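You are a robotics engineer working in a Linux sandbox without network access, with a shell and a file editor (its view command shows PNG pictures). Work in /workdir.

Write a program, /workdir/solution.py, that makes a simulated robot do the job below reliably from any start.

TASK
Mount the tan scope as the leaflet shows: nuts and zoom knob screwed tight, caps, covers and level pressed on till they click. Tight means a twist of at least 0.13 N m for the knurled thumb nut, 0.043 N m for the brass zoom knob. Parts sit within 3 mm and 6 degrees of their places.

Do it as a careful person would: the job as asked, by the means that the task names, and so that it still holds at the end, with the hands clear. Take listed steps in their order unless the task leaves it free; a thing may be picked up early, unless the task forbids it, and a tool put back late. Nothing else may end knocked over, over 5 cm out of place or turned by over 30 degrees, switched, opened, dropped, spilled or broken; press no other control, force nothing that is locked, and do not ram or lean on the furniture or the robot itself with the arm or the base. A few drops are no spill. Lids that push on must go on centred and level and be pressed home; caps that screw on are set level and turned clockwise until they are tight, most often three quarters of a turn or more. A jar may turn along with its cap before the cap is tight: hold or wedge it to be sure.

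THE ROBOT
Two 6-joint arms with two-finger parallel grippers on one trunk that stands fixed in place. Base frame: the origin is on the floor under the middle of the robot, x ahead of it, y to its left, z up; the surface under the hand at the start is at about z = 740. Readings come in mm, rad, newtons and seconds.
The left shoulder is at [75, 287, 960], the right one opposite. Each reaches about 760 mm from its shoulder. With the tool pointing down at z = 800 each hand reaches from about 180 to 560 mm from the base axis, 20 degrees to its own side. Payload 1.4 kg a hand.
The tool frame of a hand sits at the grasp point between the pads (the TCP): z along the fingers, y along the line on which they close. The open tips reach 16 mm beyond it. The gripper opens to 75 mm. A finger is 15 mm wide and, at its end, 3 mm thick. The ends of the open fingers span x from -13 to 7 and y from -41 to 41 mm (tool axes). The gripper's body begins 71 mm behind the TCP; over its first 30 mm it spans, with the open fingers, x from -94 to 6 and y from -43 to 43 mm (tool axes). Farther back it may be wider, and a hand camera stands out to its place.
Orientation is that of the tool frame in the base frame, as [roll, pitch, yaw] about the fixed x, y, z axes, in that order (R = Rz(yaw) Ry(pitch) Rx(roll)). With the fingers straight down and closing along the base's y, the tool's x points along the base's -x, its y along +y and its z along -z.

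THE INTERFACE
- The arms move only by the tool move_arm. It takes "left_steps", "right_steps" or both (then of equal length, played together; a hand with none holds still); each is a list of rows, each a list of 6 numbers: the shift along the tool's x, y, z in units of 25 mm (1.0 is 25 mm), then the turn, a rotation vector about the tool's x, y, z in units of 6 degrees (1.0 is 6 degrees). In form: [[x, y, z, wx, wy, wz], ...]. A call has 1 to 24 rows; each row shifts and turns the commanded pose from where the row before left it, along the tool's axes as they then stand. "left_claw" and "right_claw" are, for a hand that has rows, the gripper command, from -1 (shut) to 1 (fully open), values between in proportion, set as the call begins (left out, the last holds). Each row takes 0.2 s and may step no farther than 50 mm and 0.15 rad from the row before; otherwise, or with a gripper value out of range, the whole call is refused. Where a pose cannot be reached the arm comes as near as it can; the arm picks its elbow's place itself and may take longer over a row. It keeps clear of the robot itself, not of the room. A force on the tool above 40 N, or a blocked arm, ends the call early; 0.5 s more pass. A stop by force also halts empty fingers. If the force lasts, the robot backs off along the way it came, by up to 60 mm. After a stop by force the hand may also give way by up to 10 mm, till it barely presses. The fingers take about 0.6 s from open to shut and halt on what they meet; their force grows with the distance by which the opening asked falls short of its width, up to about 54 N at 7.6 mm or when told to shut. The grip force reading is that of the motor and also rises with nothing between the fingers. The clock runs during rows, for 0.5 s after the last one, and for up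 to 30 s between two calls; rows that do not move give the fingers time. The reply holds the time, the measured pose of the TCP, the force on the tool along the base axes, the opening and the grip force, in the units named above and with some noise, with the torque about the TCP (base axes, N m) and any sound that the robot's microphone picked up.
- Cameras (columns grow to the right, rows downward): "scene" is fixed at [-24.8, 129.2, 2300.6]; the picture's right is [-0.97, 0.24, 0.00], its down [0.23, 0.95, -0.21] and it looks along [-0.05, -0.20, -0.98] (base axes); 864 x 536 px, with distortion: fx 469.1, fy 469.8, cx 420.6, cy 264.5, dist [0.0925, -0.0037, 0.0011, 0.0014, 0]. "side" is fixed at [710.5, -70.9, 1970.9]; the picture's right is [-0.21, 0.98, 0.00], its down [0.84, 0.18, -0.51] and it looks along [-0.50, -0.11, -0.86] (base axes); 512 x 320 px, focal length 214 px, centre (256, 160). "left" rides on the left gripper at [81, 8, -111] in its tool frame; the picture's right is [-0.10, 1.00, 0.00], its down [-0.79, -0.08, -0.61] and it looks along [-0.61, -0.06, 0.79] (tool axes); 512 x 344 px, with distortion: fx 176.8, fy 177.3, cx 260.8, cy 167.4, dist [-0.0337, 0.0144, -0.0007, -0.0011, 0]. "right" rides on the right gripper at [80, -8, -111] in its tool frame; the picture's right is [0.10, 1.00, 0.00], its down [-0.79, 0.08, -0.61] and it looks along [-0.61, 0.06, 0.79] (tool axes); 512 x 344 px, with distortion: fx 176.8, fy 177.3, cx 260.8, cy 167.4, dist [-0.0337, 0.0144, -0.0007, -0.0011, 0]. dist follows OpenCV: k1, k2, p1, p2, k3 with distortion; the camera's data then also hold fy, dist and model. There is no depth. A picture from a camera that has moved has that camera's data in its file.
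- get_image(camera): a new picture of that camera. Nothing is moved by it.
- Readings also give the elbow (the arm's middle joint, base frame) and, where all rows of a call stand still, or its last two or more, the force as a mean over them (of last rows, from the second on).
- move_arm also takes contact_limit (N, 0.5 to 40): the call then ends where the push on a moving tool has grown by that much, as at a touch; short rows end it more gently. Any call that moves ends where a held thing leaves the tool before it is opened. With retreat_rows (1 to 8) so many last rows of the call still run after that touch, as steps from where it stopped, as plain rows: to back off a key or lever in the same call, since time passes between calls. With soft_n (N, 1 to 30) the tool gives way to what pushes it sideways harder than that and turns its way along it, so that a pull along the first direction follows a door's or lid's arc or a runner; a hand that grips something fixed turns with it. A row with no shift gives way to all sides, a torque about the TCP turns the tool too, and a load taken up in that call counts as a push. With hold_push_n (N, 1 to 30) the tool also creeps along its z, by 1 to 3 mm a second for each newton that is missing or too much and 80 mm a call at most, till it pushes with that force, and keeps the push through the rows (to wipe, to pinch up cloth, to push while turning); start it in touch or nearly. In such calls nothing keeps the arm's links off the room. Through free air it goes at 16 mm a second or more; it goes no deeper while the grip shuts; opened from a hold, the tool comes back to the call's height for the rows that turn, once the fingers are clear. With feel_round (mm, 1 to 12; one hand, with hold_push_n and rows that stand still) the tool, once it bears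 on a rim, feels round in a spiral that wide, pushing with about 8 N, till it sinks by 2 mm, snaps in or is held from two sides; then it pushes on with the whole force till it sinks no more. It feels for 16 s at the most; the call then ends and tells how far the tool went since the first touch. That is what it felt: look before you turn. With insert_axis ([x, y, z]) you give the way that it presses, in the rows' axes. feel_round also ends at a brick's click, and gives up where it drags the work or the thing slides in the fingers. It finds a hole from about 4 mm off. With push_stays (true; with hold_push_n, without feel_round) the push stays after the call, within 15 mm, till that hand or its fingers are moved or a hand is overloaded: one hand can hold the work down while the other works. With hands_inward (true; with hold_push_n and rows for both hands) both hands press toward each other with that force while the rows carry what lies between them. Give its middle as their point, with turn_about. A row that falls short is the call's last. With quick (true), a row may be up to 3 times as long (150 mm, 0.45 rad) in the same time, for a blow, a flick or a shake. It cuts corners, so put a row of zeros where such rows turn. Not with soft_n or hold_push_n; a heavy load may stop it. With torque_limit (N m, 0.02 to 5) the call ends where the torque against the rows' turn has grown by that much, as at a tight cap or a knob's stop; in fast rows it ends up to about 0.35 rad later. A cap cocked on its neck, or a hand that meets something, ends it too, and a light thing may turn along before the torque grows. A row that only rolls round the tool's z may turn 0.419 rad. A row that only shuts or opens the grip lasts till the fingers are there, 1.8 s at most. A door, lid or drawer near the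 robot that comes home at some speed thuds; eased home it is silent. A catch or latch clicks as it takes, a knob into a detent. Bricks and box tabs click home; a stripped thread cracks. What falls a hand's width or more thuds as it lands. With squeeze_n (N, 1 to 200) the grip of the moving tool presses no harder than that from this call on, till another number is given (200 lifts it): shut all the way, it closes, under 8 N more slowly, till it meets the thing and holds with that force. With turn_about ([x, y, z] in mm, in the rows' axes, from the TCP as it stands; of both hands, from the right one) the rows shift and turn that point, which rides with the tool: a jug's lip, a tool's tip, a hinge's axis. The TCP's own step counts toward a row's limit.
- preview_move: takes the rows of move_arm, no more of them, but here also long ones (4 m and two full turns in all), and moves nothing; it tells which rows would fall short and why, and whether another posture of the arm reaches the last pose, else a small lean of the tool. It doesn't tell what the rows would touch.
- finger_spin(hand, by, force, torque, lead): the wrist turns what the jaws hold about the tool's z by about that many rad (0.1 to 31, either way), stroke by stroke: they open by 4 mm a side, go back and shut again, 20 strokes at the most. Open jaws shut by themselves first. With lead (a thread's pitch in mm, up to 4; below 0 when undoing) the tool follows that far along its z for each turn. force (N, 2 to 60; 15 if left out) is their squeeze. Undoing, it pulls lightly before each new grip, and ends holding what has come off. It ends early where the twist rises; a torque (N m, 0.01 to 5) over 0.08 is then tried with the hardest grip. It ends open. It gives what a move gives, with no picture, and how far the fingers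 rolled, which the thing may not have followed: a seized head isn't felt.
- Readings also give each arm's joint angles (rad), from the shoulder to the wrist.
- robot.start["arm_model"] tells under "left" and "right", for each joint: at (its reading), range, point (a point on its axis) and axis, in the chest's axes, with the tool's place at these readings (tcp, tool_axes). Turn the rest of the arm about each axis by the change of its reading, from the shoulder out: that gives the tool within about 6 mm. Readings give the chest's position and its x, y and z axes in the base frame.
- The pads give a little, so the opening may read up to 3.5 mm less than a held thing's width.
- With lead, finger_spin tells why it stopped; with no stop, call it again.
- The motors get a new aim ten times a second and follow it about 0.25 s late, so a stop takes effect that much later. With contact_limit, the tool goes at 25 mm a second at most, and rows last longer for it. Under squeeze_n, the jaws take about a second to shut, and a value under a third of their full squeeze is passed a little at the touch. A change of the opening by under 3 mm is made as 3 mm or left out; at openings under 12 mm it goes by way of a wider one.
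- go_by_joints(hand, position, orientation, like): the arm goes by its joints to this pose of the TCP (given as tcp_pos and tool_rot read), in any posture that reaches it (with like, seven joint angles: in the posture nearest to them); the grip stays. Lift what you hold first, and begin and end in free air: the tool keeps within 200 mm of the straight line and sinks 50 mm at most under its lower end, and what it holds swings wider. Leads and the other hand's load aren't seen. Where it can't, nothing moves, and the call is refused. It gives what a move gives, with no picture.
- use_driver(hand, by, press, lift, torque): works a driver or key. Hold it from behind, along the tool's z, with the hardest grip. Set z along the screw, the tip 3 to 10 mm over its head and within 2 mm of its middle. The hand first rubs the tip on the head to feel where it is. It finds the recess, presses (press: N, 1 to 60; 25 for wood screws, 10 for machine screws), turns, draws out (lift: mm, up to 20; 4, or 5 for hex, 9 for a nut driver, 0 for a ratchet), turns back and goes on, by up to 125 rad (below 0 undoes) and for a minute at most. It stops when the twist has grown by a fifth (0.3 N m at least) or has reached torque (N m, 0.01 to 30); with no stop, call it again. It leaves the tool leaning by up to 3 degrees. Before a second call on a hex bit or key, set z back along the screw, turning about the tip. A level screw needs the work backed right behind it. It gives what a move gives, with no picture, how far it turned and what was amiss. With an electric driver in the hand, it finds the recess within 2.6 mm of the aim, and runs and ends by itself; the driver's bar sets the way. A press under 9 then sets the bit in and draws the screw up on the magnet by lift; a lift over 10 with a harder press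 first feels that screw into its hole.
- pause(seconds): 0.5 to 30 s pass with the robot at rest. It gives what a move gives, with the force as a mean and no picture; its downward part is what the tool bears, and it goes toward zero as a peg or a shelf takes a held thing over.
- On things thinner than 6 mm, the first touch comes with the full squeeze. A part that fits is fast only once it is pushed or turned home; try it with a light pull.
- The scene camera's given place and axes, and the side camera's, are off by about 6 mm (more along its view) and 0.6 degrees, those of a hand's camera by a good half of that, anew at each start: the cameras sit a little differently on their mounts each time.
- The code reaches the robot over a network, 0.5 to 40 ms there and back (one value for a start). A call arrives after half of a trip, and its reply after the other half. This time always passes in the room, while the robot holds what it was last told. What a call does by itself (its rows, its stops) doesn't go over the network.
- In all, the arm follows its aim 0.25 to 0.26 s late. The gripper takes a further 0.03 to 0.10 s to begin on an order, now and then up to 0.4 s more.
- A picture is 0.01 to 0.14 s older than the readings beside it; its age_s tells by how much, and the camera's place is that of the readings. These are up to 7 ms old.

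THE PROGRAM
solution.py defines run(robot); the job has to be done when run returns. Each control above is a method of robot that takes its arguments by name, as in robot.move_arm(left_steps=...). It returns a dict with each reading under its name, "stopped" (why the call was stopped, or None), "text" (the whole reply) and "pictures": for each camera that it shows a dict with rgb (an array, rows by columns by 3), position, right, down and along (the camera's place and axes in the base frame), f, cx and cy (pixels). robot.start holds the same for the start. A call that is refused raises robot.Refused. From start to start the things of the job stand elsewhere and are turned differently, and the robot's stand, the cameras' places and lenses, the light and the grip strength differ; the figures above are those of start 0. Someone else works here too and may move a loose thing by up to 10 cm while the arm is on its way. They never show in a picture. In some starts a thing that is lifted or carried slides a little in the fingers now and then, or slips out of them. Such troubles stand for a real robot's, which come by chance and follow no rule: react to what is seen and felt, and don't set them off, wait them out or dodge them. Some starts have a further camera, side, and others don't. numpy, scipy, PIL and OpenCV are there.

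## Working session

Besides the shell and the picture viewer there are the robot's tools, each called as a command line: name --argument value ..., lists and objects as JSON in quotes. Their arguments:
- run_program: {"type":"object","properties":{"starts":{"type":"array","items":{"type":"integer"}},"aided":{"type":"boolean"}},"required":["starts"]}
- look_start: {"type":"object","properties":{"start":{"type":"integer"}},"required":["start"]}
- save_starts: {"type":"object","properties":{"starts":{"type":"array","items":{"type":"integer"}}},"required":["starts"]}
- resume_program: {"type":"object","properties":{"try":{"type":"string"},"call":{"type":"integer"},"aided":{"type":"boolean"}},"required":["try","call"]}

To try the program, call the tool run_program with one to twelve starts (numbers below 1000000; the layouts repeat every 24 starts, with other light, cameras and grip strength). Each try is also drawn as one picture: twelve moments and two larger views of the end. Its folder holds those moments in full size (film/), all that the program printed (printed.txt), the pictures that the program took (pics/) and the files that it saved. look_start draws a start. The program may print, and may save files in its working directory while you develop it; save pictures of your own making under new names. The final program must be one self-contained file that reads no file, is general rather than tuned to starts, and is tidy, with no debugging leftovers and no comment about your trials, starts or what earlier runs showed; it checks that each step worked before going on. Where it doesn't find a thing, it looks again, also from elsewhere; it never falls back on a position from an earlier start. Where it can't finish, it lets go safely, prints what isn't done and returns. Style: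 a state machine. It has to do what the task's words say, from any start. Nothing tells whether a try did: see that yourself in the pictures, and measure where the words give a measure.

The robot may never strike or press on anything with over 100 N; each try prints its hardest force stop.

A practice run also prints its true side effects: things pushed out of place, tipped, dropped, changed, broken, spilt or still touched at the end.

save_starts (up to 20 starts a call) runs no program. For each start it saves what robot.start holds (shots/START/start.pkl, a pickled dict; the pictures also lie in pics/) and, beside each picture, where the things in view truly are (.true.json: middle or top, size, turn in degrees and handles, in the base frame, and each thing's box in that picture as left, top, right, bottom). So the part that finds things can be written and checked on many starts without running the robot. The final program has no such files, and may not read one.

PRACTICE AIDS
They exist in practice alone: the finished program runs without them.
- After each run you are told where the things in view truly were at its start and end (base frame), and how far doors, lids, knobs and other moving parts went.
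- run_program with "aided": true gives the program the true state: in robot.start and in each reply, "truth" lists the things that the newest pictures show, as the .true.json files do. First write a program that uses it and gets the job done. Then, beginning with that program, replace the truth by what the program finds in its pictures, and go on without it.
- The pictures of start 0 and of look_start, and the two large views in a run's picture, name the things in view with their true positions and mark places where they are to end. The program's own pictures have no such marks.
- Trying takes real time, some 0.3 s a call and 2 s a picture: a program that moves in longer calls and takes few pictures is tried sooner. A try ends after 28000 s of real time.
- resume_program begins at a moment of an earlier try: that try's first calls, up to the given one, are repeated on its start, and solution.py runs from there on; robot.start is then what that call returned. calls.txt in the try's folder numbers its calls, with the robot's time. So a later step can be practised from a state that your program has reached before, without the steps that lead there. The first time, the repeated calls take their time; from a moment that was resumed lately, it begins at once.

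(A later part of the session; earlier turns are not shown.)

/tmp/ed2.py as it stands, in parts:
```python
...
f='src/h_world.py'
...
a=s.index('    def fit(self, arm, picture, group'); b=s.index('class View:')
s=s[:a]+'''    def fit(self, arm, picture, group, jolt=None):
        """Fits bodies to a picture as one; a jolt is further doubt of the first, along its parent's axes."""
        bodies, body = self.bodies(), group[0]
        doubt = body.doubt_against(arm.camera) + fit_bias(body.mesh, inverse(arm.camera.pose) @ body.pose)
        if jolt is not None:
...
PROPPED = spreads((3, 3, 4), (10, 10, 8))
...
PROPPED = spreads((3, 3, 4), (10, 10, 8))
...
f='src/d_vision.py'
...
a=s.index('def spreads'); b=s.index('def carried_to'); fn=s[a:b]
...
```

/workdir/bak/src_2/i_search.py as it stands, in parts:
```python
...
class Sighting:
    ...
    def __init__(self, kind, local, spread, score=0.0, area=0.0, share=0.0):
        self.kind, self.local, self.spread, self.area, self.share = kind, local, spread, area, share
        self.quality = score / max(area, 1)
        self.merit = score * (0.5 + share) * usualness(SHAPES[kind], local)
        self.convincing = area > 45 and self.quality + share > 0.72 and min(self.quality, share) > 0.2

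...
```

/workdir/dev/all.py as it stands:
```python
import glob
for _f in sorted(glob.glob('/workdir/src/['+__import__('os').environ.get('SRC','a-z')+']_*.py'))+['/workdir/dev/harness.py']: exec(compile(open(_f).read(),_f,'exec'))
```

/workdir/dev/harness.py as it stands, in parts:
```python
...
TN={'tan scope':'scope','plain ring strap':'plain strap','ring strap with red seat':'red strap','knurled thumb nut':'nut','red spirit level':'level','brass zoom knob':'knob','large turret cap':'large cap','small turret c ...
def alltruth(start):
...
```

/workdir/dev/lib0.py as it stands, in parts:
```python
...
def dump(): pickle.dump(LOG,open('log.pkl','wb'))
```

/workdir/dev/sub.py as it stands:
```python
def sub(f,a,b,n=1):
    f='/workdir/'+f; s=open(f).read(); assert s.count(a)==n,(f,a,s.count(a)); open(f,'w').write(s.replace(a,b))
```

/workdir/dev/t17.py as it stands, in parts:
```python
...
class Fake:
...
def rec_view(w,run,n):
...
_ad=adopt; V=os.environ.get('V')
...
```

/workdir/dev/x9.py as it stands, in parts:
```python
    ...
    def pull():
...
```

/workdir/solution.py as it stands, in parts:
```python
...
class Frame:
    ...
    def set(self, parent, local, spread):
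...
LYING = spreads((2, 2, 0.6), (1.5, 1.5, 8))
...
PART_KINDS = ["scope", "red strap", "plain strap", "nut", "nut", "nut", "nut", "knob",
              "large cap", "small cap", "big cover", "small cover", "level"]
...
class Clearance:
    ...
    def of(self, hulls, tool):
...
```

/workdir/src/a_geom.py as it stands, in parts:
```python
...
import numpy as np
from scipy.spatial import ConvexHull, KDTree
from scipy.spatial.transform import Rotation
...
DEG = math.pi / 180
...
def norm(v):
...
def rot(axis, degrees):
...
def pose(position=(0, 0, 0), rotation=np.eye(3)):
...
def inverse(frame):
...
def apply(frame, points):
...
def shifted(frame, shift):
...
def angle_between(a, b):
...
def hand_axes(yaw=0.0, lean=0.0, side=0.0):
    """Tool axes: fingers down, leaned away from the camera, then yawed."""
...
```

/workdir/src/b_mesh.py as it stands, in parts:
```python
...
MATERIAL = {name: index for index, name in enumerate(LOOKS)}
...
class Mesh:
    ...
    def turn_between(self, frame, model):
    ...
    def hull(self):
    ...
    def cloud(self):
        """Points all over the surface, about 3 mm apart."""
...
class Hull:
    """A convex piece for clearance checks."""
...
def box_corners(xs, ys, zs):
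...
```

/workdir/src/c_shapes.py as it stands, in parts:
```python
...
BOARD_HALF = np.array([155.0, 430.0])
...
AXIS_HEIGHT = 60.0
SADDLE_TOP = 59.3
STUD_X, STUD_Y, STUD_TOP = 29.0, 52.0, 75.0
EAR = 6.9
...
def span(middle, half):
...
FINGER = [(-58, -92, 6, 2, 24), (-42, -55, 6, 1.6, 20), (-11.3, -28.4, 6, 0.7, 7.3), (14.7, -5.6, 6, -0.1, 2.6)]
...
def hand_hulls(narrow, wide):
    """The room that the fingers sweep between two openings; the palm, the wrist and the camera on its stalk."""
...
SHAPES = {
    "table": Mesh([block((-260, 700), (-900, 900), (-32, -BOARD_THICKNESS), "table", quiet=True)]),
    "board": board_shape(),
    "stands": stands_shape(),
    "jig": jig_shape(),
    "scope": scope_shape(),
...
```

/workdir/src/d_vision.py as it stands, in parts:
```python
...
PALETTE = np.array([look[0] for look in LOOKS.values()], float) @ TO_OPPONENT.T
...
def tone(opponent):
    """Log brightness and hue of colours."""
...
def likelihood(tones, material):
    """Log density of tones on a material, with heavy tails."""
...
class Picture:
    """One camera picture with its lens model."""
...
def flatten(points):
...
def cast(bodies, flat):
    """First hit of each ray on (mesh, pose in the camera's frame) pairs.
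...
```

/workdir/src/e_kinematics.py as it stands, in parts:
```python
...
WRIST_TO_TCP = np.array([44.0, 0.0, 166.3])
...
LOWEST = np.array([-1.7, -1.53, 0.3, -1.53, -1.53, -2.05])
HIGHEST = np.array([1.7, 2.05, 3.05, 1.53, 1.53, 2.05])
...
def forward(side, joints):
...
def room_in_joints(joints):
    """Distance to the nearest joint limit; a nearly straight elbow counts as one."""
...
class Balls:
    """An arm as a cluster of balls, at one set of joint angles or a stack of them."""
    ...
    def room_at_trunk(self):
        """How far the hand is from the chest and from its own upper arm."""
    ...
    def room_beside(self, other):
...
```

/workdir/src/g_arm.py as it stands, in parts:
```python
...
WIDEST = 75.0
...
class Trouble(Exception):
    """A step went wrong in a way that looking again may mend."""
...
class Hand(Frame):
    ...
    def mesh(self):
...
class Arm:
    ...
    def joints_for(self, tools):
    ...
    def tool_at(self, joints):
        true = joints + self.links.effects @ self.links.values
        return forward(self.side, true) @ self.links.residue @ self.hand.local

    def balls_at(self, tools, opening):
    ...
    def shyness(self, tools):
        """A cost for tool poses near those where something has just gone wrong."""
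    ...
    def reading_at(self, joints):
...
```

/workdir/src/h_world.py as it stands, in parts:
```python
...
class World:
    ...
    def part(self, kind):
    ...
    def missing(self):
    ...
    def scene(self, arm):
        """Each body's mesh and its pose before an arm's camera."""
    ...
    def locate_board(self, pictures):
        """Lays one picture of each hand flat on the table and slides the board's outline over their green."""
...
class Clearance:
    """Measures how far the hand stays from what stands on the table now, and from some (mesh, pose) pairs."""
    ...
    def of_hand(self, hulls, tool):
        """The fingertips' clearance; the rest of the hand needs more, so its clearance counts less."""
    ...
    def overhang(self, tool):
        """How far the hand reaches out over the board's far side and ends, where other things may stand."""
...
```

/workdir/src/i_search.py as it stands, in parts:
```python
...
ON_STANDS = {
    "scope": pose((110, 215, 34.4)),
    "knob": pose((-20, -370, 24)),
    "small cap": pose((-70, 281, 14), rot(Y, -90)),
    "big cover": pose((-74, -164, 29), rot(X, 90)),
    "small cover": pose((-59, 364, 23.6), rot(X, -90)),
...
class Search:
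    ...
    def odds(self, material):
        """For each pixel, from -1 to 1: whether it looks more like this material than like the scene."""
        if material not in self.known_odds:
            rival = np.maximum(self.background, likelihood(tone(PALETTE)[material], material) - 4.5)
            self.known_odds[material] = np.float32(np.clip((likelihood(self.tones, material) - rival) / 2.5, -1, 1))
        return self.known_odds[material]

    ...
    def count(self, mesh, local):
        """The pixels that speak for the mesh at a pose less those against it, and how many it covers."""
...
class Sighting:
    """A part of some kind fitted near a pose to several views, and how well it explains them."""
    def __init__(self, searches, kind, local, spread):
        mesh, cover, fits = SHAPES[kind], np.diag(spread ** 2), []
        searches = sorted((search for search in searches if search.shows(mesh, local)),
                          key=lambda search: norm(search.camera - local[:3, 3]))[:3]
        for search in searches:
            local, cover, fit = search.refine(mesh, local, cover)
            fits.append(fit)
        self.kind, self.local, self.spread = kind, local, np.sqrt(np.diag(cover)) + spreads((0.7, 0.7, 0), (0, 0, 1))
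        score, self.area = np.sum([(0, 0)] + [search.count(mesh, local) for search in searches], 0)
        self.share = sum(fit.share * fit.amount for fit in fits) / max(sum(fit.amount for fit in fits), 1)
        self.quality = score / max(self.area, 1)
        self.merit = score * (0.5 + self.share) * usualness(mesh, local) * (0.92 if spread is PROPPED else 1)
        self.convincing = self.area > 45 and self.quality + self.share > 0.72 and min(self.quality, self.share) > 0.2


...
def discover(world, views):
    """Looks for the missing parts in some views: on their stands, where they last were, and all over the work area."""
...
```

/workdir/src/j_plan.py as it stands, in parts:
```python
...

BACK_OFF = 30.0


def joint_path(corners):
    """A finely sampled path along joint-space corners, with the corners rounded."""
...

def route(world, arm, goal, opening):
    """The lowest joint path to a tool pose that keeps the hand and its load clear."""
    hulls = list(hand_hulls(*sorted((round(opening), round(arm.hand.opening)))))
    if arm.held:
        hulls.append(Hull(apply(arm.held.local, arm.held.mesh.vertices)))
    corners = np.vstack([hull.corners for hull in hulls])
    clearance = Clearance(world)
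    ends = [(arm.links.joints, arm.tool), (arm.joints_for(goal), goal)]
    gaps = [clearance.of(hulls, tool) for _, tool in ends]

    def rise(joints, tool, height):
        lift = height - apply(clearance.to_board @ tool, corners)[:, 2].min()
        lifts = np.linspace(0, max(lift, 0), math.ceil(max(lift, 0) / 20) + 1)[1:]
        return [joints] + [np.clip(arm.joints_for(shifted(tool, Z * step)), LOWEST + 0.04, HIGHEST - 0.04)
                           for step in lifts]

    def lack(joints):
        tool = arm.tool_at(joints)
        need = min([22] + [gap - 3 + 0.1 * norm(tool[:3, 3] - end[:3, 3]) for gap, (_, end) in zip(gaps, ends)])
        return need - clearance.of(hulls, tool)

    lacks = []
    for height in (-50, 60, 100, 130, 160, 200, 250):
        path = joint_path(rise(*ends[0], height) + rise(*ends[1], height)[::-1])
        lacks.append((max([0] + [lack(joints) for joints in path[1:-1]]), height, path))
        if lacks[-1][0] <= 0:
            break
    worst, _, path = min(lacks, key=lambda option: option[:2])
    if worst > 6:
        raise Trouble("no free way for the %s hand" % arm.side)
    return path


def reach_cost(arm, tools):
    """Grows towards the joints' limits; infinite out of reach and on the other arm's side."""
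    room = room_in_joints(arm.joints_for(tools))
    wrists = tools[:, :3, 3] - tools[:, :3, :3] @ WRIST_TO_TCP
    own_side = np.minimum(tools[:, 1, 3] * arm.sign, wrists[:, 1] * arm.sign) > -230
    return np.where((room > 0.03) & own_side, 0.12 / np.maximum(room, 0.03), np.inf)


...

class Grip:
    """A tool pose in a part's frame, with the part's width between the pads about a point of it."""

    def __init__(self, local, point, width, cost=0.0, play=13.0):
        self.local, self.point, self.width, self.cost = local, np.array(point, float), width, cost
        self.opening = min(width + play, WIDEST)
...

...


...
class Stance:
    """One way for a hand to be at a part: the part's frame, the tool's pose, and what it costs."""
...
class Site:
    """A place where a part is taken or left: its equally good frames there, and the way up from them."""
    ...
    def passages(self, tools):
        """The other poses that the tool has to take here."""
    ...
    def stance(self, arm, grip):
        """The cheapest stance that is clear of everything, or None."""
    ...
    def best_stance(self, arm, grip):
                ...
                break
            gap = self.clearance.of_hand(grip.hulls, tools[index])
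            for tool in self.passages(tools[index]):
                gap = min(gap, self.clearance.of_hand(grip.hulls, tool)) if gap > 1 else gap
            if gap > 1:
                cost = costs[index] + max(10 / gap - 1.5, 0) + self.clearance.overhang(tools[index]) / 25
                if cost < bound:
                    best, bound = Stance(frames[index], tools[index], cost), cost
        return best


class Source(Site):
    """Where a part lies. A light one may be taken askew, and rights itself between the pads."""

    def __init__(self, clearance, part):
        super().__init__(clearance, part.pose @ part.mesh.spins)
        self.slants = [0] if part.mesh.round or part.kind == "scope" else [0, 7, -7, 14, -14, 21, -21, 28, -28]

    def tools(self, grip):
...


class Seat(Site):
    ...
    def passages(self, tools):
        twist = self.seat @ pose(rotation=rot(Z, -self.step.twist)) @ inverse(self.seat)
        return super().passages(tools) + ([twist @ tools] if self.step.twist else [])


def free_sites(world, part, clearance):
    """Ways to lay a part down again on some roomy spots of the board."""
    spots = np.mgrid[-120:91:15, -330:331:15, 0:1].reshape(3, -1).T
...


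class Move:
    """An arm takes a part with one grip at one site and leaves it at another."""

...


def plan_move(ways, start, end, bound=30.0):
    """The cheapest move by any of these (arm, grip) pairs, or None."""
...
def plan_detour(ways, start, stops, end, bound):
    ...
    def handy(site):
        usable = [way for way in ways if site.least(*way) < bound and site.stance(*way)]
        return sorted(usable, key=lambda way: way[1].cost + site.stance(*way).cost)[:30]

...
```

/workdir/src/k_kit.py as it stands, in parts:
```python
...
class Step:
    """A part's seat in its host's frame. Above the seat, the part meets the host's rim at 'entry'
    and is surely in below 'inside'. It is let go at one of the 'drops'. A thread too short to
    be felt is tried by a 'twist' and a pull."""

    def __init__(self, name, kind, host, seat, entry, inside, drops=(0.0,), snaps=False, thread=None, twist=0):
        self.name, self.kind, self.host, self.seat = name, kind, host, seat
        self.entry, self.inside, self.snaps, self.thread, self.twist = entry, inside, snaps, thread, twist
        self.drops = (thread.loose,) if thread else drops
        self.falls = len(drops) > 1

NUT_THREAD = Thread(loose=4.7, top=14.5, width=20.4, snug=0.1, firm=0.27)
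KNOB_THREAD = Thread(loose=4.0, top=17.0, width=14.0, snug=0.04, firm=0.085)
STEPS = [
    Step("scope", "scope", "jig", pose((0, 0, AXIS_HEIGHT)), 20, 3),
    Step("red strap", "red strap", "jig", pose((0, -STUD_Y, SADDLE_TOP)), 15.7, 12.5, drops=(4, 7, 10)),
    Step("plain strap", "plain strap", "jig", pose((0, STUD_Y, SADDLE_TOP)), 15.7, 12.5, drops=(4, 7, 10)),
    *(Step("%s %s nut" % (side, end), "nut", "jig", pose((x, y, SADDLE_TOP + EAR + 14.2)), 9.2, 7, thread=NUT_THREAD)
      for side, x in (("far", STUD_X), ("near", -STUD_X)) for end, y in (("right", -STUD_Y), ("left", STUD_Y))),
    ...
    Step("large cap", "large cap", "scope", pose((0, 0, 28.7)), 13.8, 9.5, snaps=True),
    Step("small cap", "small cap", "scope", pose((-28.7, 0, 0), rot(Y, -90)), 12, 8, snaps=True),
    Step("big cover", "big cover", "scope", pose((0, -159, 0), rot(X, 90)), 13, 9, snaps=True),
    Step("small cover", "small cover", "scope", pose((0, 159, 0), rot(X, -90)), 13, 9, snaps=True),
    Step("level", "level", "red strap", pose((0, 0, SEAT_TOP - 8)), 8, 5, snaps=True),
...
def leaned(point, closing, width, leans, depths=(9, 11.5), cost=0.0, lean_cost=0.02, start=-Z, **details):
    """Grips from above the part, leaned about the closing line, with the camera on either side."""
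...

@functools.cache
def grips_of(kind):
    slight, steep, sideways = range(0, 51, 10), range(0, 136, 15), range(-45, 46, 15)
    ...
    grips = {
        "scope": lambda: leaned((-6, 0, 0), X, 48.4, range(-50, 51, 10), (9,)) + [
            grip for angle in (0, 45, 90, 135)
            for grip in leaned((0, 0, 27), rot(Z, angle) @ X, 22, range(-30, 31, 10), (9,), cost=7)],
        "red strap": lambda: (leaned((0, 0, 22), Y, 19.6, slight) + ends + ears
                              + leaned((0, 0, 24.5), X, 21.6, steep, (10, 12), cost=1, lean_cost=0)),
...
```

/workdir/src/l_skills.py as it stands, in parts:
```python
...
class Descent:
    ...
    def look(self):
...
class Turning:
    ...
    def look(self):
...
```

View /tmp/m.png

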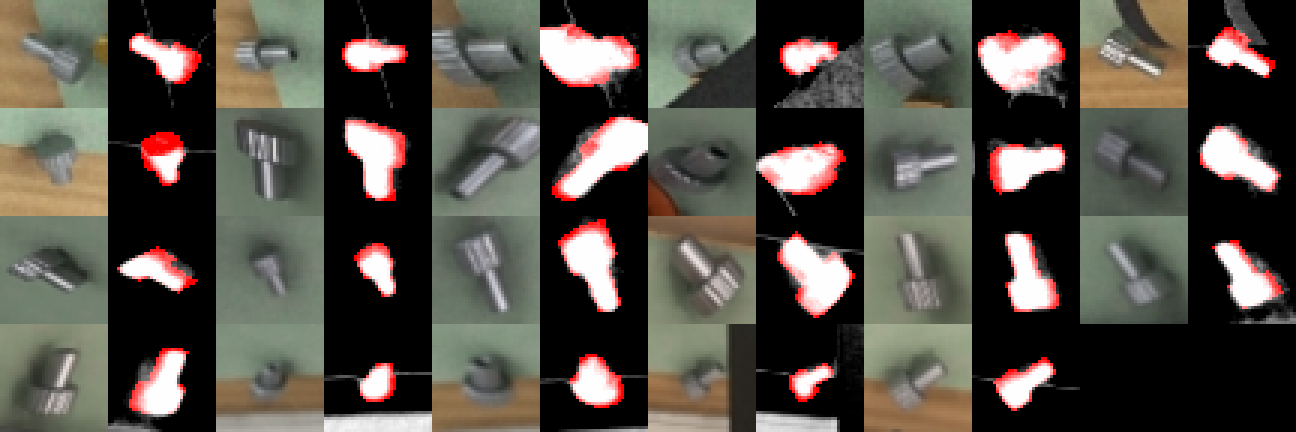

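```bash
cd /workdir; export OMP_NUM_THREADS=1 SRC=a-i; python3 - <<'EOF'
exec(open('/workdir/dev/sub.py').read())
sub('src/i_search.py','''        """For each pixel, from -1 to 1: whether it looks more like this material than like the scene."""
        if material not in self.known_odds:
            rival = np.maximum(self.background, likelihood(tone(PALETTE)[material], material) - 4.5)
            self.known_odds[material] = np.float32(np.clip((likelihood(self.tones, material) - rival) / 2.5, -1, 1))
''','''        """For each pixel, up to 1: whether it looks more like this material than like the scene.
        Steel may mirror the scene, so less speaks against it."""
        if material not in self.known_odds:
            rival = np.maximum(self.background, likelihood(tone(PALETTE)[material], material) - 4.5)
            least = -0.55 if material == MATERIAL["steel"] else -1
            self.known_odds[material] = np.float32(np.clip((likelihood(self.tones, material) - rival) / 2.5, least, 1))
''')
EOF
(python3 dev/t17.py 023_start8; python3 dev/t17.py start $(seq 0 11)) > /tmp/a.txt & python3 dev/t17.py start $(seq 12 23) > /tmp/b.txt; wait; cat /tmp/a.txt /tmp/b.txt | cut -c1-300
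```

```text
023_start8 [3, 5, 8, 10] miss nut[156   4] | 3 1 1 1 1 3 1 2 1 1 2 2 20.8s
0 BAD nut at [137. -89.  10.] d49 tilt 90/90; miss nut[  72 -413]; miss nut[ 116 -399]; miss nut[ 121 -135]; miss plain strap[157 -93]; miss level[ 153 -413] | 3 1 49 3 2 2 2 1 2 30.7s
1 BAD nut at [ 152. -133.    9.] d11 tilt 75/90; miss level[  13 -187] | 3 1 3 2 1 2 11 1 3 2 1 3 8.1s
2 miss level[  10 -400] | 3 2 1 2 2 1 1 1 3 2 1 2 31.9s
3 BAD nut at [151. -78.  10.] d80 tilt 90/90; BAD nut at [166. -56.   2.] d102 tilt 87/90; miss knob[ -20 -370]; miss nut[  38 -259]; miss nut[ 160 -158]; miss plain strap[160 -61]; miss level[  46 -393] | 3 1 1 0 80 102 1 1 1 2 8.2s
4 miss level[ 175 -329] | 3 2 1 3 2 2 3 2 1 1 1 2 9.1s
5 BAD nut at [ 141. -358.    7.] d15 tilt 74/90; miss nut[  99 -453] | 4 2 1 1 1 15 1 2 2 1 2 2 10.3s
6 BAD nut at [  55. -412.    8.] d16 tilt 67/90; miss nut[  48 -227] | 4 2 1 2 2 16 1 1 2 1 2 1 46.0s
7 miss level[145 -41] | 4 1 1 2 2 3 1 1 2 2 1 2 12.7s
8 BAD knob at [ -19. -373.   17.] d7 tilt 0/0; miss nut[  -2 -417]; miss nut[156   4]; miss level[ -84 -333] | 3 1 2 3 3 7 1 1 1 2 8.9s
9 BAD knob at [ -17. -369.   17.] d8 tilt 0/0; miss nut[118 -71]; miss plain strap[ 179 -442]; miss level[  22 -244] | 3 2 1 1 1 8 2 1 1 2 7.1s
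10 BAD level at [ 147. -200.   10.] d8 tilt 34/0; miss nut[ 106 -146]; miss nut[ 134 -268] | 4 2 2 2 0 1 2 2 1 2 8 26.1s
11 BAD level at [ 146. -338.    5.] d269 tilt 35/0; miss level[-102 -234] | 3 2 1 1 2 3 2 1 0 2 1 2 269 9.8s
12 BAD nut at [  42. -285.    9.] d14 tilt 75/90; miss nut[  25 -159]; miss level[ 127 -103] | 3 1 1 1 2 14 1 2 2 1 2 9.2s
13 BAD nut at [ -6. 440.  -2.] d607 tilt 90/90; miss nut[ 151 -241] | 3 1 2 1 2 607 3 1 3 2 1 2 1 8.9s
14 BAD nut at [  75. -436.    7.] d12 tilt 72/90; miss nut[ 113 -103]; miss nut[173  71]; miss level[ 141 -342] | 3 1 0 2 3 12 1 2 2 1 2 11.2s
15 BAD nut at [ -99. -433.   10.] d149 tilt 90/90; BAD level at [172. -98.  -2.] d2 tilt 35/90; miss nut[ 172 -172] | 3 1 1 2 149 2 2 1 1 2 1 2 2 26.0s
16 miss level[  88 -233] | 3 1 1 1 2 1 1 2 2 2 1 2 9.4s
17 BAD knob at [207. 361.  -4.] d766 tilt 91/0; miss knob[ -20 -370]; miss level[  54 -263] | 3 2 1 3 2 2 3 766 0 1 1 1 23.9s
18 BAD nut at [  97. -324.    6.] d15 tilt 59/90; miss nut[  41 -354]; miss level[ -10 -209]; miss red strap[181 -70] | 4 0 1 2 15 1 3 2 1 3 8.8s
19 BAD knob at [176. 217.  -5.] d620 tilt 90/0; miss knob[ -20 -370]; miss nut[ 221 -213]; miss level[ 141 -383] | 3 1 1 2 1 4 620 3 2 1 2 31.2s
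20 BAD nut at [ 122. -131.    9.] d13 tilt 75/90; BAD knob at [ -17. -370.   17.] d8 tilt 0/0; miss nut[ 153 -216]; miss level[  34 -349] | 3 1 3 2 1 13 8 3 2 1 2 7.7s
21 BAD nut at [ 139. -440.   -2.] d31 tilt 90/90; miss knob[ -20 -370]; miss nut[ 126 -415]; miss level[-120 -222] | 3 1 2 2 1 1 31 2 2 1 2 28.7s
22 BAD nut at [ 124. -295.   10.] d87 tilt 90/90; BAD level at [ 155. -315.   10.] d158 tilt 35/0; miss nut[ 134 -163]; miss large cap[168 165]; miss level[  32 -215]; miss red strap[ 149 -307] | 3 1 2 2 2 87 1 2 1 2 158 8.6s
23 miss plain strap[96  7] | 4 1 1 1 2 1 1 2 2 1 2 2 23.5s
```

```bash
cd /workdir; export OMP_NUM_THREADS=1 SRC=a-i; cat > dev/t18.py <<'EOF'
# collects all sightings from discover with truth labels -> /tmp/sight_*.pkl
import sys; args=sys.argv[1:]; sys.argv=['x','start']
exec(open('/workdir/dev/t17.py').read())
def label(s,T):
    B=np.array([t['centre'] for t in T if t['name']=='green work board'][0],float); B[2]=752
    c=apply(s.local,SHAPES[s.kind].centre); t=min((t for t in T if TN.get(t['name'])==s.kind),key=lambda t:norm(np.array(t['centre'])-B-c))
    return norm(np.array(t['centre'])-B-c),t['tilt']
_si=Sighting.__init__
def si(s,searches,kind,local,spread):
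    _si(s,searches,kind,local,spread); s.mode='P' if spread is PROPPED else 'L' if spread is LYING else 'S'; s.n=sum(x.count(SHAPES[kind],s.local)[1]>30 for x in searches)
Sighting.__init__=si
out=[]
def adopt(w,ss):
    before=set(w.missing()); _ad(w,ss)
    for s in ss:
        out.append(dict(arg=arg,kind=s.kind,lab=label(s,T),q=s.quality,s=s.share,a=s.area,m=s.merit,mode=s.mode,n=s.n,tilt=angle_between(s.local[:3,2],Z),c=apply(s.local,SHAPES[s.kind].centre),conv=s.convincing,took=any(p.found and p.local is s.local for p in before)))
for arg in args:
    st=int(arg.split('start')[-1]); T=alltruth(st); f=Fake(st); w=World(f)
    if 'start' in arg: views=[rec_view(w,arg,n) for n in sorted(int(os.path.basename(f)[2:6]) for f in glob.glob(f'/workdir/runs/{arg}/v_*'))[2:6]]
    else:
        pics=[Picture(f.start['pictures'][a.side]) for a in w.arms]; w.locate_board(pics); views=[w.look(a,picture=p) for a,p in zip(w.arms,pics)]
    discover(w,views)
pickle.dump(out,open('/tmp/sight_%s.pkl'%args[0],'wb'))
EOF
rm -f /tmp/sight_*; python3 dev/t18.py 023_start8 023_start1 $(seq 0 11) & python3 dev/t18.py 023_start2 023_start7 $(seq 12 23); wait; cat > /tmp/an.py <<'EOF'
import pickle,glob,numpy as np
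D=[d for f in glob.glob('/tmp/sight_*') for d in pickle.load(open(f,'rb'))]
def p(d): print(d['arg'],d['kind'],d['c'].round(),'d%.0f'%d['lab'][0],'tilt %.0f/%d'%(d['tilt'],d['lab'][1]),d['mode'],'n%d a%.0f q%.2f s%.2f m%.0f'%(d['n'],d['a'],d['q'],d['s'],d['m']))
for d in D:
    if d['took'] and (d['lab'][0]>6 or d['arg']=='023_start8' and d['kind']=='nut'): p(d)
for k in sorted({d['kind'] for d in D}):
    for real in (0,1):
        G=np.array([(d['a'],d['q'],d['s'],d['m']) for d in D if d['took'] and d['lab'][0]<=6 and d['kind']==k and ('start' in d['arg'])==real])
        print(k,real,len(G),'min',G.min(0).round(2),'med',np.median(G,0).round(2))
for d in D:
    if d['arg']=='023_start8' and d['kind']=='nut' and d['c'][0]>140 and d['lab'][0]<20: p(d)
EOF
python3 /tmp/an.py
```

```text
023_start8 nut [  -1. -420.   10.] d3 tilt 90/90 L n1 a213 q0.41 s0.51 m87
023_start8 nut [  58. -419.   10.] d1 tilt 90/90 L n2 a678 q0.58 s0.57 m420
023_start8 nut [  67. -367.   10.] d1 tilt 90/90 L n2 a556 q0.56 s0.40 m283
0 nut [137. -89.  10.] d49 tilt 90/90 L n1 a54 q0.77 s0.53 m43
1 nut [ 152. -133.    9.] d11 tilt 75/90 L n1 a48 q0.32 s0.80 m17
3 nut [151. -78.  10.] d80 tilt 90/90 L n1 a71 q0.61 s0.50 m43
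3 nut [166. -56.   2.] d102 tilt 87/90 P n1 a58 q0.59 s0.63 m36
5 nut [ 141. -358.    7.] d15 tilt 74/90 P n1 a75 q0.21 s0.59 m13
6 nut [  55. -412.    8.] d16 tilt 67/90 P n2 a161 q0.38 s0.78 m61
8 knob [ -19. -373.   17.] d7 tilt 0/0 L n2 a150 q0.29 s0.60 m47
9 knob [ -17. -369.   17.] d8 tilt 0/0 L n1 a59 q0.22 s0.57 m14
10 level [ 147. -200.   10.] d8 tilt 34/0 L n1 a57 q0.28 s0.65 m16
11 level [ 146. -338.    5.] d269 tilt 35/0 P n2 a87 q0.39 s0.53 m27
12 nut [  42. -285.    9.] d14 tilt 75/90 L n1 a89 q0.31 s0.64 m27
13 nut [ -6. 440.  -2.] d607 tilt 90/90 L n1 a110 q0.58 s0.32 m53
14 nut [  75. -436.    7.] d12 tilt 72/90 P n2 a228 q0.31 s0.62 m62
15 nut [ -99. -433.   10.] d149 tilt 90/90 L n1 a210 q0.63 s0.28 m104
17 knob [207. 361.  -4.] d766 tilt 91/0 P n1 a62 q0.69 s0.62 m37
18 nut [  97. -324.    6.] d15 tilt 59/90 P n2 a135 q0.35 s0.75 m46
19 knob [176. 217.  -5.] d620 tilt 90/0 L n1 a52 q0.32 s0.29 m11
19 knob [176. 217.  -5.] d620 tilt 90/0 P n1 a52 q0.32 s0.50 m13
20 knob [ -17. -370.   17.] d8 tilt 0/0 L n1 a58 q0.23 s0.79 m17
20 nut [ 122. -131.    9.] d13 tilt 75/90 L n2 a105 q0.30 s0.67 m31
21 nut [ 139. -440.   -2.] d31 tilt 90/90 L n1 a75 q0.27 s0.65 m23
22 level [ 155. -315.   10.] d158 tilt 35/0 L n1 a59 q0.59 s0.52 m30
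22 nut [ 124. -295.   10.] d87 tilt 90/90 L n1 a80 q0.40 s0.37 m28
big cover 0 24 min [8.8900e+02 7.1000e-01 7.2000e-01 8.2985e+02] med [1.45850e+03 8.10000e-01 8.30000e-01 1.28179e+03]
big cover 1 4 min [9.2600e+02 4.1000e-01 7.2000e-01 4.0108e+02] med [9.9850e+02 6.0000e-01 7.9000e-01 6.5626e+02]
knob 0 17 min [59.    0.26  0.55 30.58] med [186.     0.5    0.69 102.48]
knob 1 4 min [151.     0.61   0.48  97.05] med [152.5    0.62   0.78 120.67]
large cap 0 23 min [193.     0.36   0.52 127.97] med [356.     0.67   0.9  287.16]
large cap 1 4 min [6.3100e+02 5.8000e-01 6.8000e-01 7.0845e+02] med [1.26200e+03 8.50000e-01 7.90000e-01 1.26906e+03]
level 0 5 min [47.    0.22  0.7  25.12] med [232.     0.33   0.75  92.56]
level 1 4 min [262.     0.27   0.66  80.91] med [4.0550e+02 3.9000e-01 7.9000e-01 2.0101e+02]
nut 0 68 min [61.    0.24  0.29 22.22] med [227.5    0.45   0.64 118.  ]
nut 1 15 min [213.     0.41   0.4   87.34] med [5.2100e+02 6.0000e-01 5.2000e-01 3.0187e+02]
plain strap 0 20 min [136.     0.33   0.53  89.89] med [412.     0.57   0.74 288.35]
plain strap 1 4 min [6.2400e+02 7.0000e-01 8.0000e-01 7.0916e+02] med [1.04450e+03 8.30000e-01 8.20000e-01 1.08618e+03]
red strap 0 22 min [131.     0.22   0.57  54.3 ] med [4.7400e+02 4.0000e-01 7.1000e-01 2.4739e+02]
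red strap 1 4 min [9.7900e+02 5.3000e-01 7.3000e-01 6.6964e+02] med [1.5315e+03 5.4000e-01 7.6000e-01 1.1400e+03]
scope 0 24 min [1.4960e+03 3.3000e-01 4.2000e-01 7.0385e+02] med [2.86600e+03 4.00000e-01 5.10000e-01 1.23653e+03]
scope 1 4 min [1.1355e+04 5.8000e-01 5.7000e-01 7.4193e+03] med [1.21790e+04 5.90000e-01 5.70000e-01 7.72383e+03]
small cap 0 24 min [162.     0.51   0.7   90.81] med [251.     0.59   0.8  184.17]
small cap 1 4 min [354.     0.69   0.68 272.6 ] med [358.5    0.73   0.76 280.27]
small cover 0 24 min [297.     0.56   0.76 209.97] med [549.5    0.73   0.79 438.07]
small cover 1 4 min [9.3000e+02 8.0000e-01 7.7000e-01 8.1227e+02] med [9.4050e+02 8.3000e-01 7.9000e-01 8.5368e+02]
023_start8 nut [157.   4.  10.] d1 tilt 90/90 L n2 a387 q0.20 s0.72 m93
023_start8 nut [157.   4.  12.] d2 tilt 88/90 P n2 a390 q0.19 s0.70 m82
```

```bash
cd /workdir; python3 - <<'EOF'
exec(open('/workdir/dev/sub.py').read())
sub('src/i_search.py','self.convincing = self.area > 45 and self.quality + self.share > 0.72 and min(self.quality, self.share) > 0.2',
 'self.convincing = self.merit > 70 and self.quality + self.share > 0.72 and self.quality > 0.15 and self.share > 0.25')
sub('src/i_search.py','score, self.area = np.sum','score, area = np.sum')
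sub('src/i_search.py','score / max(self.area, 1)','score / max(area, 1)')
s=open('src/j_plan.py').read()
a=s.index('def route('); b=s.index('class Grip:')
s=s[:a]+'''def route(world, arm, goal, opening):
    """The lowest joint path to a tool pose that keeps the hand and its load clear."""
    openings = sorted((round(opening), round(arm.hand.opening)))
    hulls = list(hand_hulls(*openings))
    if arm.held:
        hulls.append(Hull(apply(arm.held.local, arm.held.mesh.vertices)))
    corners = np.vstack([hull.corners for hull in hulls])
    clearance, other = Clearance(world, [arm.held]), world.other(arm)
    beside = other.balls_at(other.tool, other.hand.opening)
    ends = [(arm.links.joints, arm.tool), (arm.joints_for(goal), goal)]

    def rise(joints, tool, height, way):
        lift = height - apply(clearance.to_board @ tool, corners)[:, 2].min()
        lifts = np.linspace(0, max(lift, 0), math.ceil(max(lift, 0) / 20) + 1)[1:]
        tools = [shifted(tool, Z * step + way * min(step / 60, 1)) for step in lifts]
        return [joints] + [np.clip(arm.joints_for(above), LOWEST + 0.04, HIGHEST - 0.04) for above in tools]

    def lack(path):
        """By how much a path comes too close to the things, the trunk or the other arm."""
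        tools = arm.tool_at(path)
        balls = Balls(arm.side, path, openings[1])
        rooms = np.array([[clearance.of(hulls, tool) for tool in tools], balls.room_at_trunk(), balls.room_beside(beside)])
        needs = np.array([[22], [12 + 2 * arm.shyness(goal)], [50]])
        for end in (0, -1):
            needs = np.minimum(needs, rooms[:, [end]] - 3 + 0.1 * np.linalg.norm(tools[:, :3, 3] - tools[end, :3, 3], axis=1))
        return ((needs - rooms) * [[1], [0.7], [0.2]]).max()

    options = []
    for way, height in itertools.product((0 * X, 50 * X, 80 * arm.sign * Y), (-50, 60, 100, 130, 160, 200, 250)):
        path = joint_path(rise(*ends[0], height, way) + rise(*ends[1], height, way)[::-1])
        options.append((lack(path), path))
        if options[-1][0] <= 0:
            break
    worst, path = min(options, key=lambda option: round(option[0]))
    if worst > 6:
        raise Trouble("no free way for the %s hand" % arm.side)
    return path


def reach_cost(arm, tools):
    """Grows towards the joints' limits; infinite out of reach and on the other arm's side."""
    room = room_in_joints(arm.joints_for(tools))
    wrists = tools[:, :3, 3] - tools[:, :3, :3] @ WRIST_TO_TCP
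    own_side = np.minimum(tools[:, 1, 3] * arm.sign, wrists[:, 1] * arm.sign) > -230
    return np.where((room > 0.03) & own_side, 0.12 / np.maximum(room, 0.03), np.inf)


def crowding(arm, tools, opening, others=()):
    """A cost for coming near the trunk, or near the other arm in any of some postures."""
    balls = arm.balls_at(tools, opening)
    room = balls.room_at_trunk()
    costs = np.where(room > 8, np.maximum(25 - room, 0) / 8, np.inf) + arm.shyness(tools)
    if others:
        room = np.min([balls.room_beside(other) for other in others], 0)
        costs = costs + np.where(room > 10, np.maximum(55 - room, 0) / 10, np.inf)
    return costs


def cheapest(clearance, hulls, tools, costs, gap):
    """The index of the cheapest tool pose that keeps a gap from the things, or None."""
    for index in np.argsort(costs)[:300]:
        if costs[index] < 20 and clearance.of_hand(hulls, tools[index]) > gap and clearance.overhang(tools[index]) < 40:
            return index
    return None


VIEW_ANGLES = np.mgrid[-90:91:15, -20:61:10, -30:31:30].reshape(3, -1).T
VIEW_AXES = np.array([hand_axes(*angles) for angles in VIEW_ANGLES])


def vantage(world, arms, points, distance, without=(), across=None, others=()):
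    """An arm and a tool pose from which its camera sees some points, past the fingers and past the
    things: from above, or else across a line of sight. Gives None where there is no such pose."""
    bodies = [body for body in world.bodies() if body not in without and body not in [arm.hand for arm in arms]]
    clearance, target, options = Clearance(world), points.mean(0), []
    for arm in arms:
        tools, costs = [], []
        for aside, farther in itertools.product((0, -25, 25), (1, 1.3)):
            ray = rot(Y, -17) @ rot(X, aside) @ Z
            sights = VIEW_AXES @ ray
            tools.append(pose(target - VIEW_AXES @ (arm.mount[:3, 3] + distance * farther * ray), VIEW_AXES))
            slant = np.arccos(-sights[:, 2]) / DEG
            costs.append(np.abs(VIEW_ANGLES) @ (1 / 60, 0, 1 / 60) + abs(aside) / 25 + 5 * (farther - 1)
                         + (np.abs(slant - 10) / 15 if across is None else slant / 40 + 5 * (sights @ across) ** 2))
        tools = np.concatenate(tools)
        costs = np.concatenate(costs) + reach_cost(arm, tools) - arm.sign * target[1] / 200
        tools, costs = tools[costs < 12], costs[costs < 12]
        if len(tools):
            costs += crowding(arm, tools, WIDEST, others)
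            for point in points:
                rays = (tools @ arm.mount)[:, :3, 3] - point
                depths = cast([(body.mesh, shifted(body.pose, -point)) for body in bodies], flatten(rays))[0]
                costs += 8 * (depths < rays[:, 2]) / len(points)
            index = cheapest(clearance, hand_hulls(WIDEST, WIDEST), tools, costs, 7.9)
            options += [] if index is None else [(costs[index], arm, tools[index])]
    return min(options, key=lambda option: option[0])[1:] if options else None


def marks_of(mesh, frame):
    """A few points spread over a shape."""
    return apply(frame, mesh.cloud[np.linspace(0, len(mesh.cloud) - 1, 8).astype(int)])


BRACE_AXES = np.array([hand_axes(*angles) for angles in np.mgrid[-120:121:20, -45:46:15, -45:46:15].reshape(3, -1).T])


def brace_pose(world, arm, points, others):
    """A tool pose in which the shut fingertips stand on one of some points, the first if they can; or None."""
    tips = box_corners(FINGER[-1][1:3], (-FINGER[-1][4], FINGER[-1][4]), FINGER[-1][:1])
    reach = BRACE_AXES @ tips.mean(0)
    reach[:, 2] = (BRACE_AXES @ tips.T)[:, 2].min(1)
    tools = np.concatenate([pose(point - reach, BRACE_AXES) for point in points])
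    above = tools + pose(BACK_OFF * Z) - pose()
    levers = np.linalg.norm((tools[:, :3, :3] @ (WRIST_TO_TCP + tips.mean(0)))[:, :2], axis=1)
    costs = np.maximum(reach_cost(arm, tools), reach_cost(arm, above)) + levers / 50
    costs[len(BRACE_AXES):] += 1
    tools, above, costs = (value[costs < 15] for value in (tools, above, costs))
    costs += np.maximum(crowding(arm, tools, 0, others), crowding(arm, above, 0, others))
    index = cheapest(Clearance(world), hand_hulls(0, 0), tools + pose(6 * Z) - pose(), costs, 3)
    return None if index is None else tools[index]


'''+s[b:]
open('src/j_plan.py','w').write(s)
f='src/j_plan.py'
sub(f,'''            gap = self.clearance.of_hand(grip.hulls, tools[index])
            for tool in self.passages(tools[index]):
                gap = min(gap, self.clearance.of_hand(grip.hulls, tool)) if gap > 1 else gap
            if gap > 1:
                cost = costs[index] + max(10 / gap - 1.5, 0) + self.clearance.overhang(tools[index]) / 25
                if cost < bound:
                    best, bound = Stance(frames[index], tools[index], cost), cost
        return best
''','''            gap, poses = math.inf, [tools[index]] + self.passages(tools[index])
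            for tool in poses:
                gap = min(gap, self.clearance.of_hand(grip.hulls, tool)) if gap > 1 else gap
            if gap > 1 and costs[index] + 10 / gap - 1.5 < bound:
                cost = (costs[index] + max(10 / gap - 1.5, 0) + self.clearance.overhang(poses[0]) / 25
                        + crowding(arm, np.array(poses), grip.opening).max()
                        + 2 * (self.clearance.of([SIGHT], poses[0]) < 0))
                if cost < bound:
                    best, bound = Stance(frames[index], poses[0], cost), cost
        return best
''')
sub(f,'''BACK_OFF = 30.0
''','''BACK_OFF = 30.0
# The hand camera's line of sight to what the fingers hold.
SIGHT = Hull(np.vstack([box_corners(span(x, 3), span(0, 5), span(z, 3)) for x, z in ((80, -111), (12, -8))]))
''')
sub(f,'''    """Where a part lies. A light one may be taken askew, and rights itself between the pads."""

    def __init__(self, clearance, part):
        super().__init__(clearance, part.pose @ part.mesh.spins)
        self.slants = [0] if part.mesh.round or part.kind == "scope" else [0, 7, -7, 14, -14, 21, -21, 28, -28]
''','''    """Where a part lies. A light one that is only to be laid down again may be taken askew."""

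    def __init__(self, clearance, part, askew=False):
        super().__init__(clearance, part.pose @ part.mesh.spins)
        light = not part.mesh.round and part.kind != "scope"
        self.slants = [0, 7, -7, 14, -14, 21, -21, 28, -28] if askew and light else [0]
''')
sub(f,'''        return super().passages(tools) + ([twist @ tools] if self.step.twist else [])
''','''        return super().passages(tools) + ([twist @ tools] if self.step.twist else [])

    def drop_of(self, stance):
        return apply(inverse(self.seat), stance.frame[:3, 3])[2]
''')
s=open(f).read()
a=s.index('def free_sites('); b=s.index('class Move:')
s=s[:a]+'''def steady_rests(part):
    """The attitudes in which a part is laid down: upright, or on its side."""
    rests = part.mesh.rests
    if part.kind == "scope":
        return [rest for rest in rests if rest[2, 2] > 0.75]
    upright = [rest for rest in rests if rest[2, 2] > 0.999 and part.kind not in ("nut", "knob")]
    return upright + [rest for rest in rests if abs(rest[2, 2]) < 0.04 and (part.mesh.round or abs(rest[2, 1]) > 0.999)]


def free_sites(world, part, clearance):
    """Ways to lay a part down again on some roomy spots of the board; the scope also has its cradle."""
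    cell, corner = 5.0, -BOARD_HALF - 200
    free = np.zeros(np.int32(-2 * corner / cell), np.uint8)
    free[40:-40, 40:-40] = 1
    taken = np.clip((apply(clearance.to_board, clearance.things)[:, :2] - corner) / cell, 0, np.array(free.shape) - 1)
    free[tuple(taken.astype(int).T)] = 0
    rooms = cell * cv2.distanceTransform(free, cv2.DIST_L2, 3)
    spots = np.mgrid[-120:121:15, -330:331:15, 0:1].reshape(3, -1).T
    places = apply(world.board.pose, spots)
    remoteness = np.abs(places[:, 0] - 360) / 12 + np.abs(np.abs(places[:, 1]) - 170) / 15
    frames = [ON_STANDS["scope"] @ pose(rotation=rot(Z, yaw)) for yaw in (0, 180) if part.kind == "scope"]
    for rest in steady_rests(part):
        for yaw in range(0, 360 // len(part.mesh.spins) if rest[2, 2] > 0.999 else 360, 30):
            laid = pose(rotation=rot(Z, yaw)) @ pose(-apply(rest, part.mesh.centre) * (1, 1, 0)) @ rest
            foot = np.unique(np.rint(apply(laid, part.mesh.cloud)[:, :2] / 10) * 10, axis=0)
            room = rooms[tuple(np.moveaxis((spots[:, None, :2] + foot - corner) / cell, -1, 0).astype(int))].min(1)
            chosen = []
            for index in np.argsort(remoteness - np.minimum(room, 50)):
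                if len(chosen) < 3 and room[index] > 16 and all(norm(spots[index] - spot) > 130 for spot in chosen):
                    chosen.append(spots[index])
            frames += [shifted(laid, spot) for spot in chosen]
    return [Site(clearance, world.board.pose @ frame @ part.mesh.spins) for frame in frames]


'''+s[b:]
s=s.replace("key=lambda way: way[1].cost + site.stance(*way).cost)[:30]","key=lambda way: way[1].cost + site.stance(*way).cost)[:60]")
s=s.rstrip('\n')+'''


def plan_nearer(ways, start, stops, mesh, seat):
    """The best move to any of the stops, with a liking for those turned most like the seat; or None."""
    best, bound = None, 40.0
    for stop in sorted(stops, key=lambda stop: mesh.turn_between(stop.frames[0], seat)):
        turned = mesh.turn_between(stop.frames[0], seat) / 15
        move = turned < bound - 1 and plan_move(ways, start, stop, bound - turned)
        if move:
            best, bound = move, move.cost + turned
    return best


'''
open(f,'w').write(s)
sub('src/a_geom.py','from scipy.spatial import ConvexHull, KDTree','from scipy.spatial import ConvexHull')
f='src/k_kit.py'
sub(f,'''    and is surely in below 'inside'. It is let go at one of the 'drops'. A thread too short to
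    be felt is tried by a 'twist' and a pull."""

    def __init__(self, name, kind, host, seat, entry, inside, drops=(0.0,), snaps=False, thread=None, twist=0):
        self.name, self.kind, self.host, self.seat = name, kind, host, seat
        self.entry, self.inside, self.snaps, self.thread, self.twist = entry, inside, snaps, thread, twist
''','''    and is surely in below 'inside', no more than 'play' to the side. It is let go at one of the
    'drops'. A thread too short to be felt is tried by a 'twist' and a pull. Against a push from
    the side, the work is held down at one of the 'braces', in the jig's frame."""

    def __init__(self, name, kind, host, seat, entry, inside, play=2.6, drops=(0.0,), snaps=False,
                 thread=None, twist=0, braces=()):
        self.name, self.kind, self.host, self.seat = name, kind, host, seat
        self.entry, self.inside, self.play = entry, inside, play
        self.snaps, self.thread, self.twist, self.braces = snaps, thread, twist, braces
''')
sub(f,'''STEPS = [
    Step("scope", "scope", "jig", pose((0, 0, AXIS_HEIGHT)), 20, 3),''','''NUT_HEIGHT = SADDLE_TOP + EAR + 14.2
CAP_TOP = [(0, 0, AXIS_HEIGHT + 38.7)]
NUT_TOPS = [(x, y, NUT_HEIGHT + NUT_THREAD.top) for x in (-STUD_X, STUD_X) for y in (-STUD_Y, STUD_Y)]
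STEPS = [
    Step("scope", "scope", "jig", pose((0, 0, AXIS_HEIGHT)), 20, 3, play=1.5),''')
sub(f,'pose((x, y, SADDLE_TOP + EAR + 14.2))','pose((x, y, NUT_HEIGHT))')
sub(f,'12, 8, snaps=True)','12, 8, snaps=True,\n         braces=CAP_TOP + NUT_TOPS)')
sub(f,'rot(X, 90)), 13, 9, snaps=True)','rot(X, 90)), 13, 9, snaps=True, braces=CAP_TOP)')
sub(f,'rot(X, -90)), 13, 9, snaps=True)','rot(X, -90)), 13, 9, snaps=True, braces=CAP_TOP)')
sub(f,'''        "scope": lambda: leaned((-6, 0, 0), X, 48.4, range(-50, 51, 10), (9,)) + [
            grip for angle in (0, 45, 90, 135)
            for grip in leaned((0, 0, 27), rot(Z, angle) @ X, 22, range(-30, 31, 10), (9,), cost=7)],
''','''        "scope": scope_grips,
''')
sub(f,'''@functools.cache
def grips_of''','''def scope_grips():
    """Across its saddle, by its top turret, or round its tube from any side."""
    saddle = leaned((-6, 0, 0), X, 48.4, range(-50, 51, 10), (9,))
    turret = [leaned((0, 0, 27), rot(Z, yaw) @ X, 22, range(-30, 31, 10), (9,), cost=7) for yaw in range(0, 180, 45)]
    tube = [leaned((0, y, 0), rot(Y, roll) @ X, 30, (-15, 0, 15), (8,), cost=5, start=rot(Y, roll) @ -Z)
            for y in (-31, 31) for roll in range(0, 360, 15)]
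    return sum(turret + tube, saddle)


@functools.cache
def grips_of''')
sub('src/g_arm.py','''        true = joints + self.links.effects @ self.links.values
        return forward(self.side, true) @ self.links.residue @ self.hand.local
''','''        return self.reading_at(joints + self.links.effects @ self.links.values) @ self.hand.local
''')
EOF
SRC=a-k OMP_NUM_THREADS=1 python3 - <<'EOF'
exec(open('/workdir/dev/all.py').read())
print({k:len(grips_of(k)) for k in set(PART_KINDS)})
for r in SHAPES['scope'].rests: print(r[2].round(2), 'roll %.0f'%np.degrees(np.arctan2(r[2,0],r[2,2])))
import collections
print(collections.Counter((g.point[1],round(np.degrees(np.arctan2(g.local[0,2],-g.local[2,2])))) for g in grips_of('scope') if g.width==30))
EOF
```

```text
{'knob': 106, 'nut': 106, 'big cover': 68, 'red strap': 105, 'level': 64, 'plain strap': 66, 'small cap': 106, 'small cover': 68, 'scope': 202, 'large cap': 106}
[ 0.78  0.02 -0.63 29.02] roll 129
[ 1.    0.03  0.01 30.46] roll 89
[ 0.01  0.05 -1.   33.07] roll 180
[ 0.39 -0.02  0.92 23.82] roll 23
[-0.39 -0.02  0.92 23.82] roll -23
[-0.93 -0.02 -0.37 23.78] roll -112
[-0.93 -0.02  0.37 23.78] roll -68
[-0.11 -0.02  0.99 23.69] roll -6
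[ 0.11 -0.02  0.99 23.69] roll 6
[-0.99 -0.02  0.11 23.69] roll -84
[-0.99 -0.02 -0.11 23.69] roll -96
[ 0.96  0.04  0.27 31.43] roll 74
[-0.71  0.    0.71 25.54] roll -45
Counter({(np.float64(-31.0), -15): 3, (np.float64(-31.0), -30): 3, (np.float64(-31.0), -45): 3, (np.float64(-31.0), -60): 3, (np.float64(-31.0), -75): 3, (np.float64(-31.0), -105): 3, (np.float64(-31.0), -120): 3, (np.float64(-31.0), -135): 3, (np.float64(-31.0), -150): 3, (np.float64(-31.0), -165): 3, (np.float64(-31.0), 165): 3, (np.float64(-31.0), 150): 3, (np.float64(-31.0), 135): 3, (np.float64(-31.0), 120): 3, (np.float64(-31.0), 105): 3, (np.float64(-31.0), 75): 3, (np.float64(-31.0), 60): 3, (np.float64(-31.0), 45): 3, (np.float64(-31.0), 30): 3, (np.float64(-31.0), 15): 3, (np.float64(31.0), -15): 3, (np.float64(31.0), -30): 3, (np.float64(31.0), -45): 3, (np.float64(31.0), -60): 3, (np.float64(31.0), -75): 3, (np.float64(31.0), -105): 3, (np.float64(31.0), -120): 3, (np.float64(31.0), -135): 3, (np.float64(31.0), -150): 3, (np.float64(31.0), -165): 3, (np.float64(31.0), 165): 3, (np.float64(31.0), 150): 3, (np.float64(31.0), 135): 3, (np.float64(31.0), 120): 3, (np.float64(31.0), 105): 3, (np.float64(31.0), 75): 3, (np.float64(31.0), 60): 3, (np.float64(31.0), 45): 3, (np.float64(31.0), 30): 3, (np.float64(31.0), 15): 3, (np.float64(-31.0), 0): 2, (np.float64(-31.0), -90): 2, (np.float64(-31.0), -180): 2, (np.float64(-31.0), 90): 2, (np.float64(31.0), 0): 2, (np.float64(31.0), -90): 2, (np.float64(31.0), -180): 2, (np.float64(31.0), 90): 2})
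```

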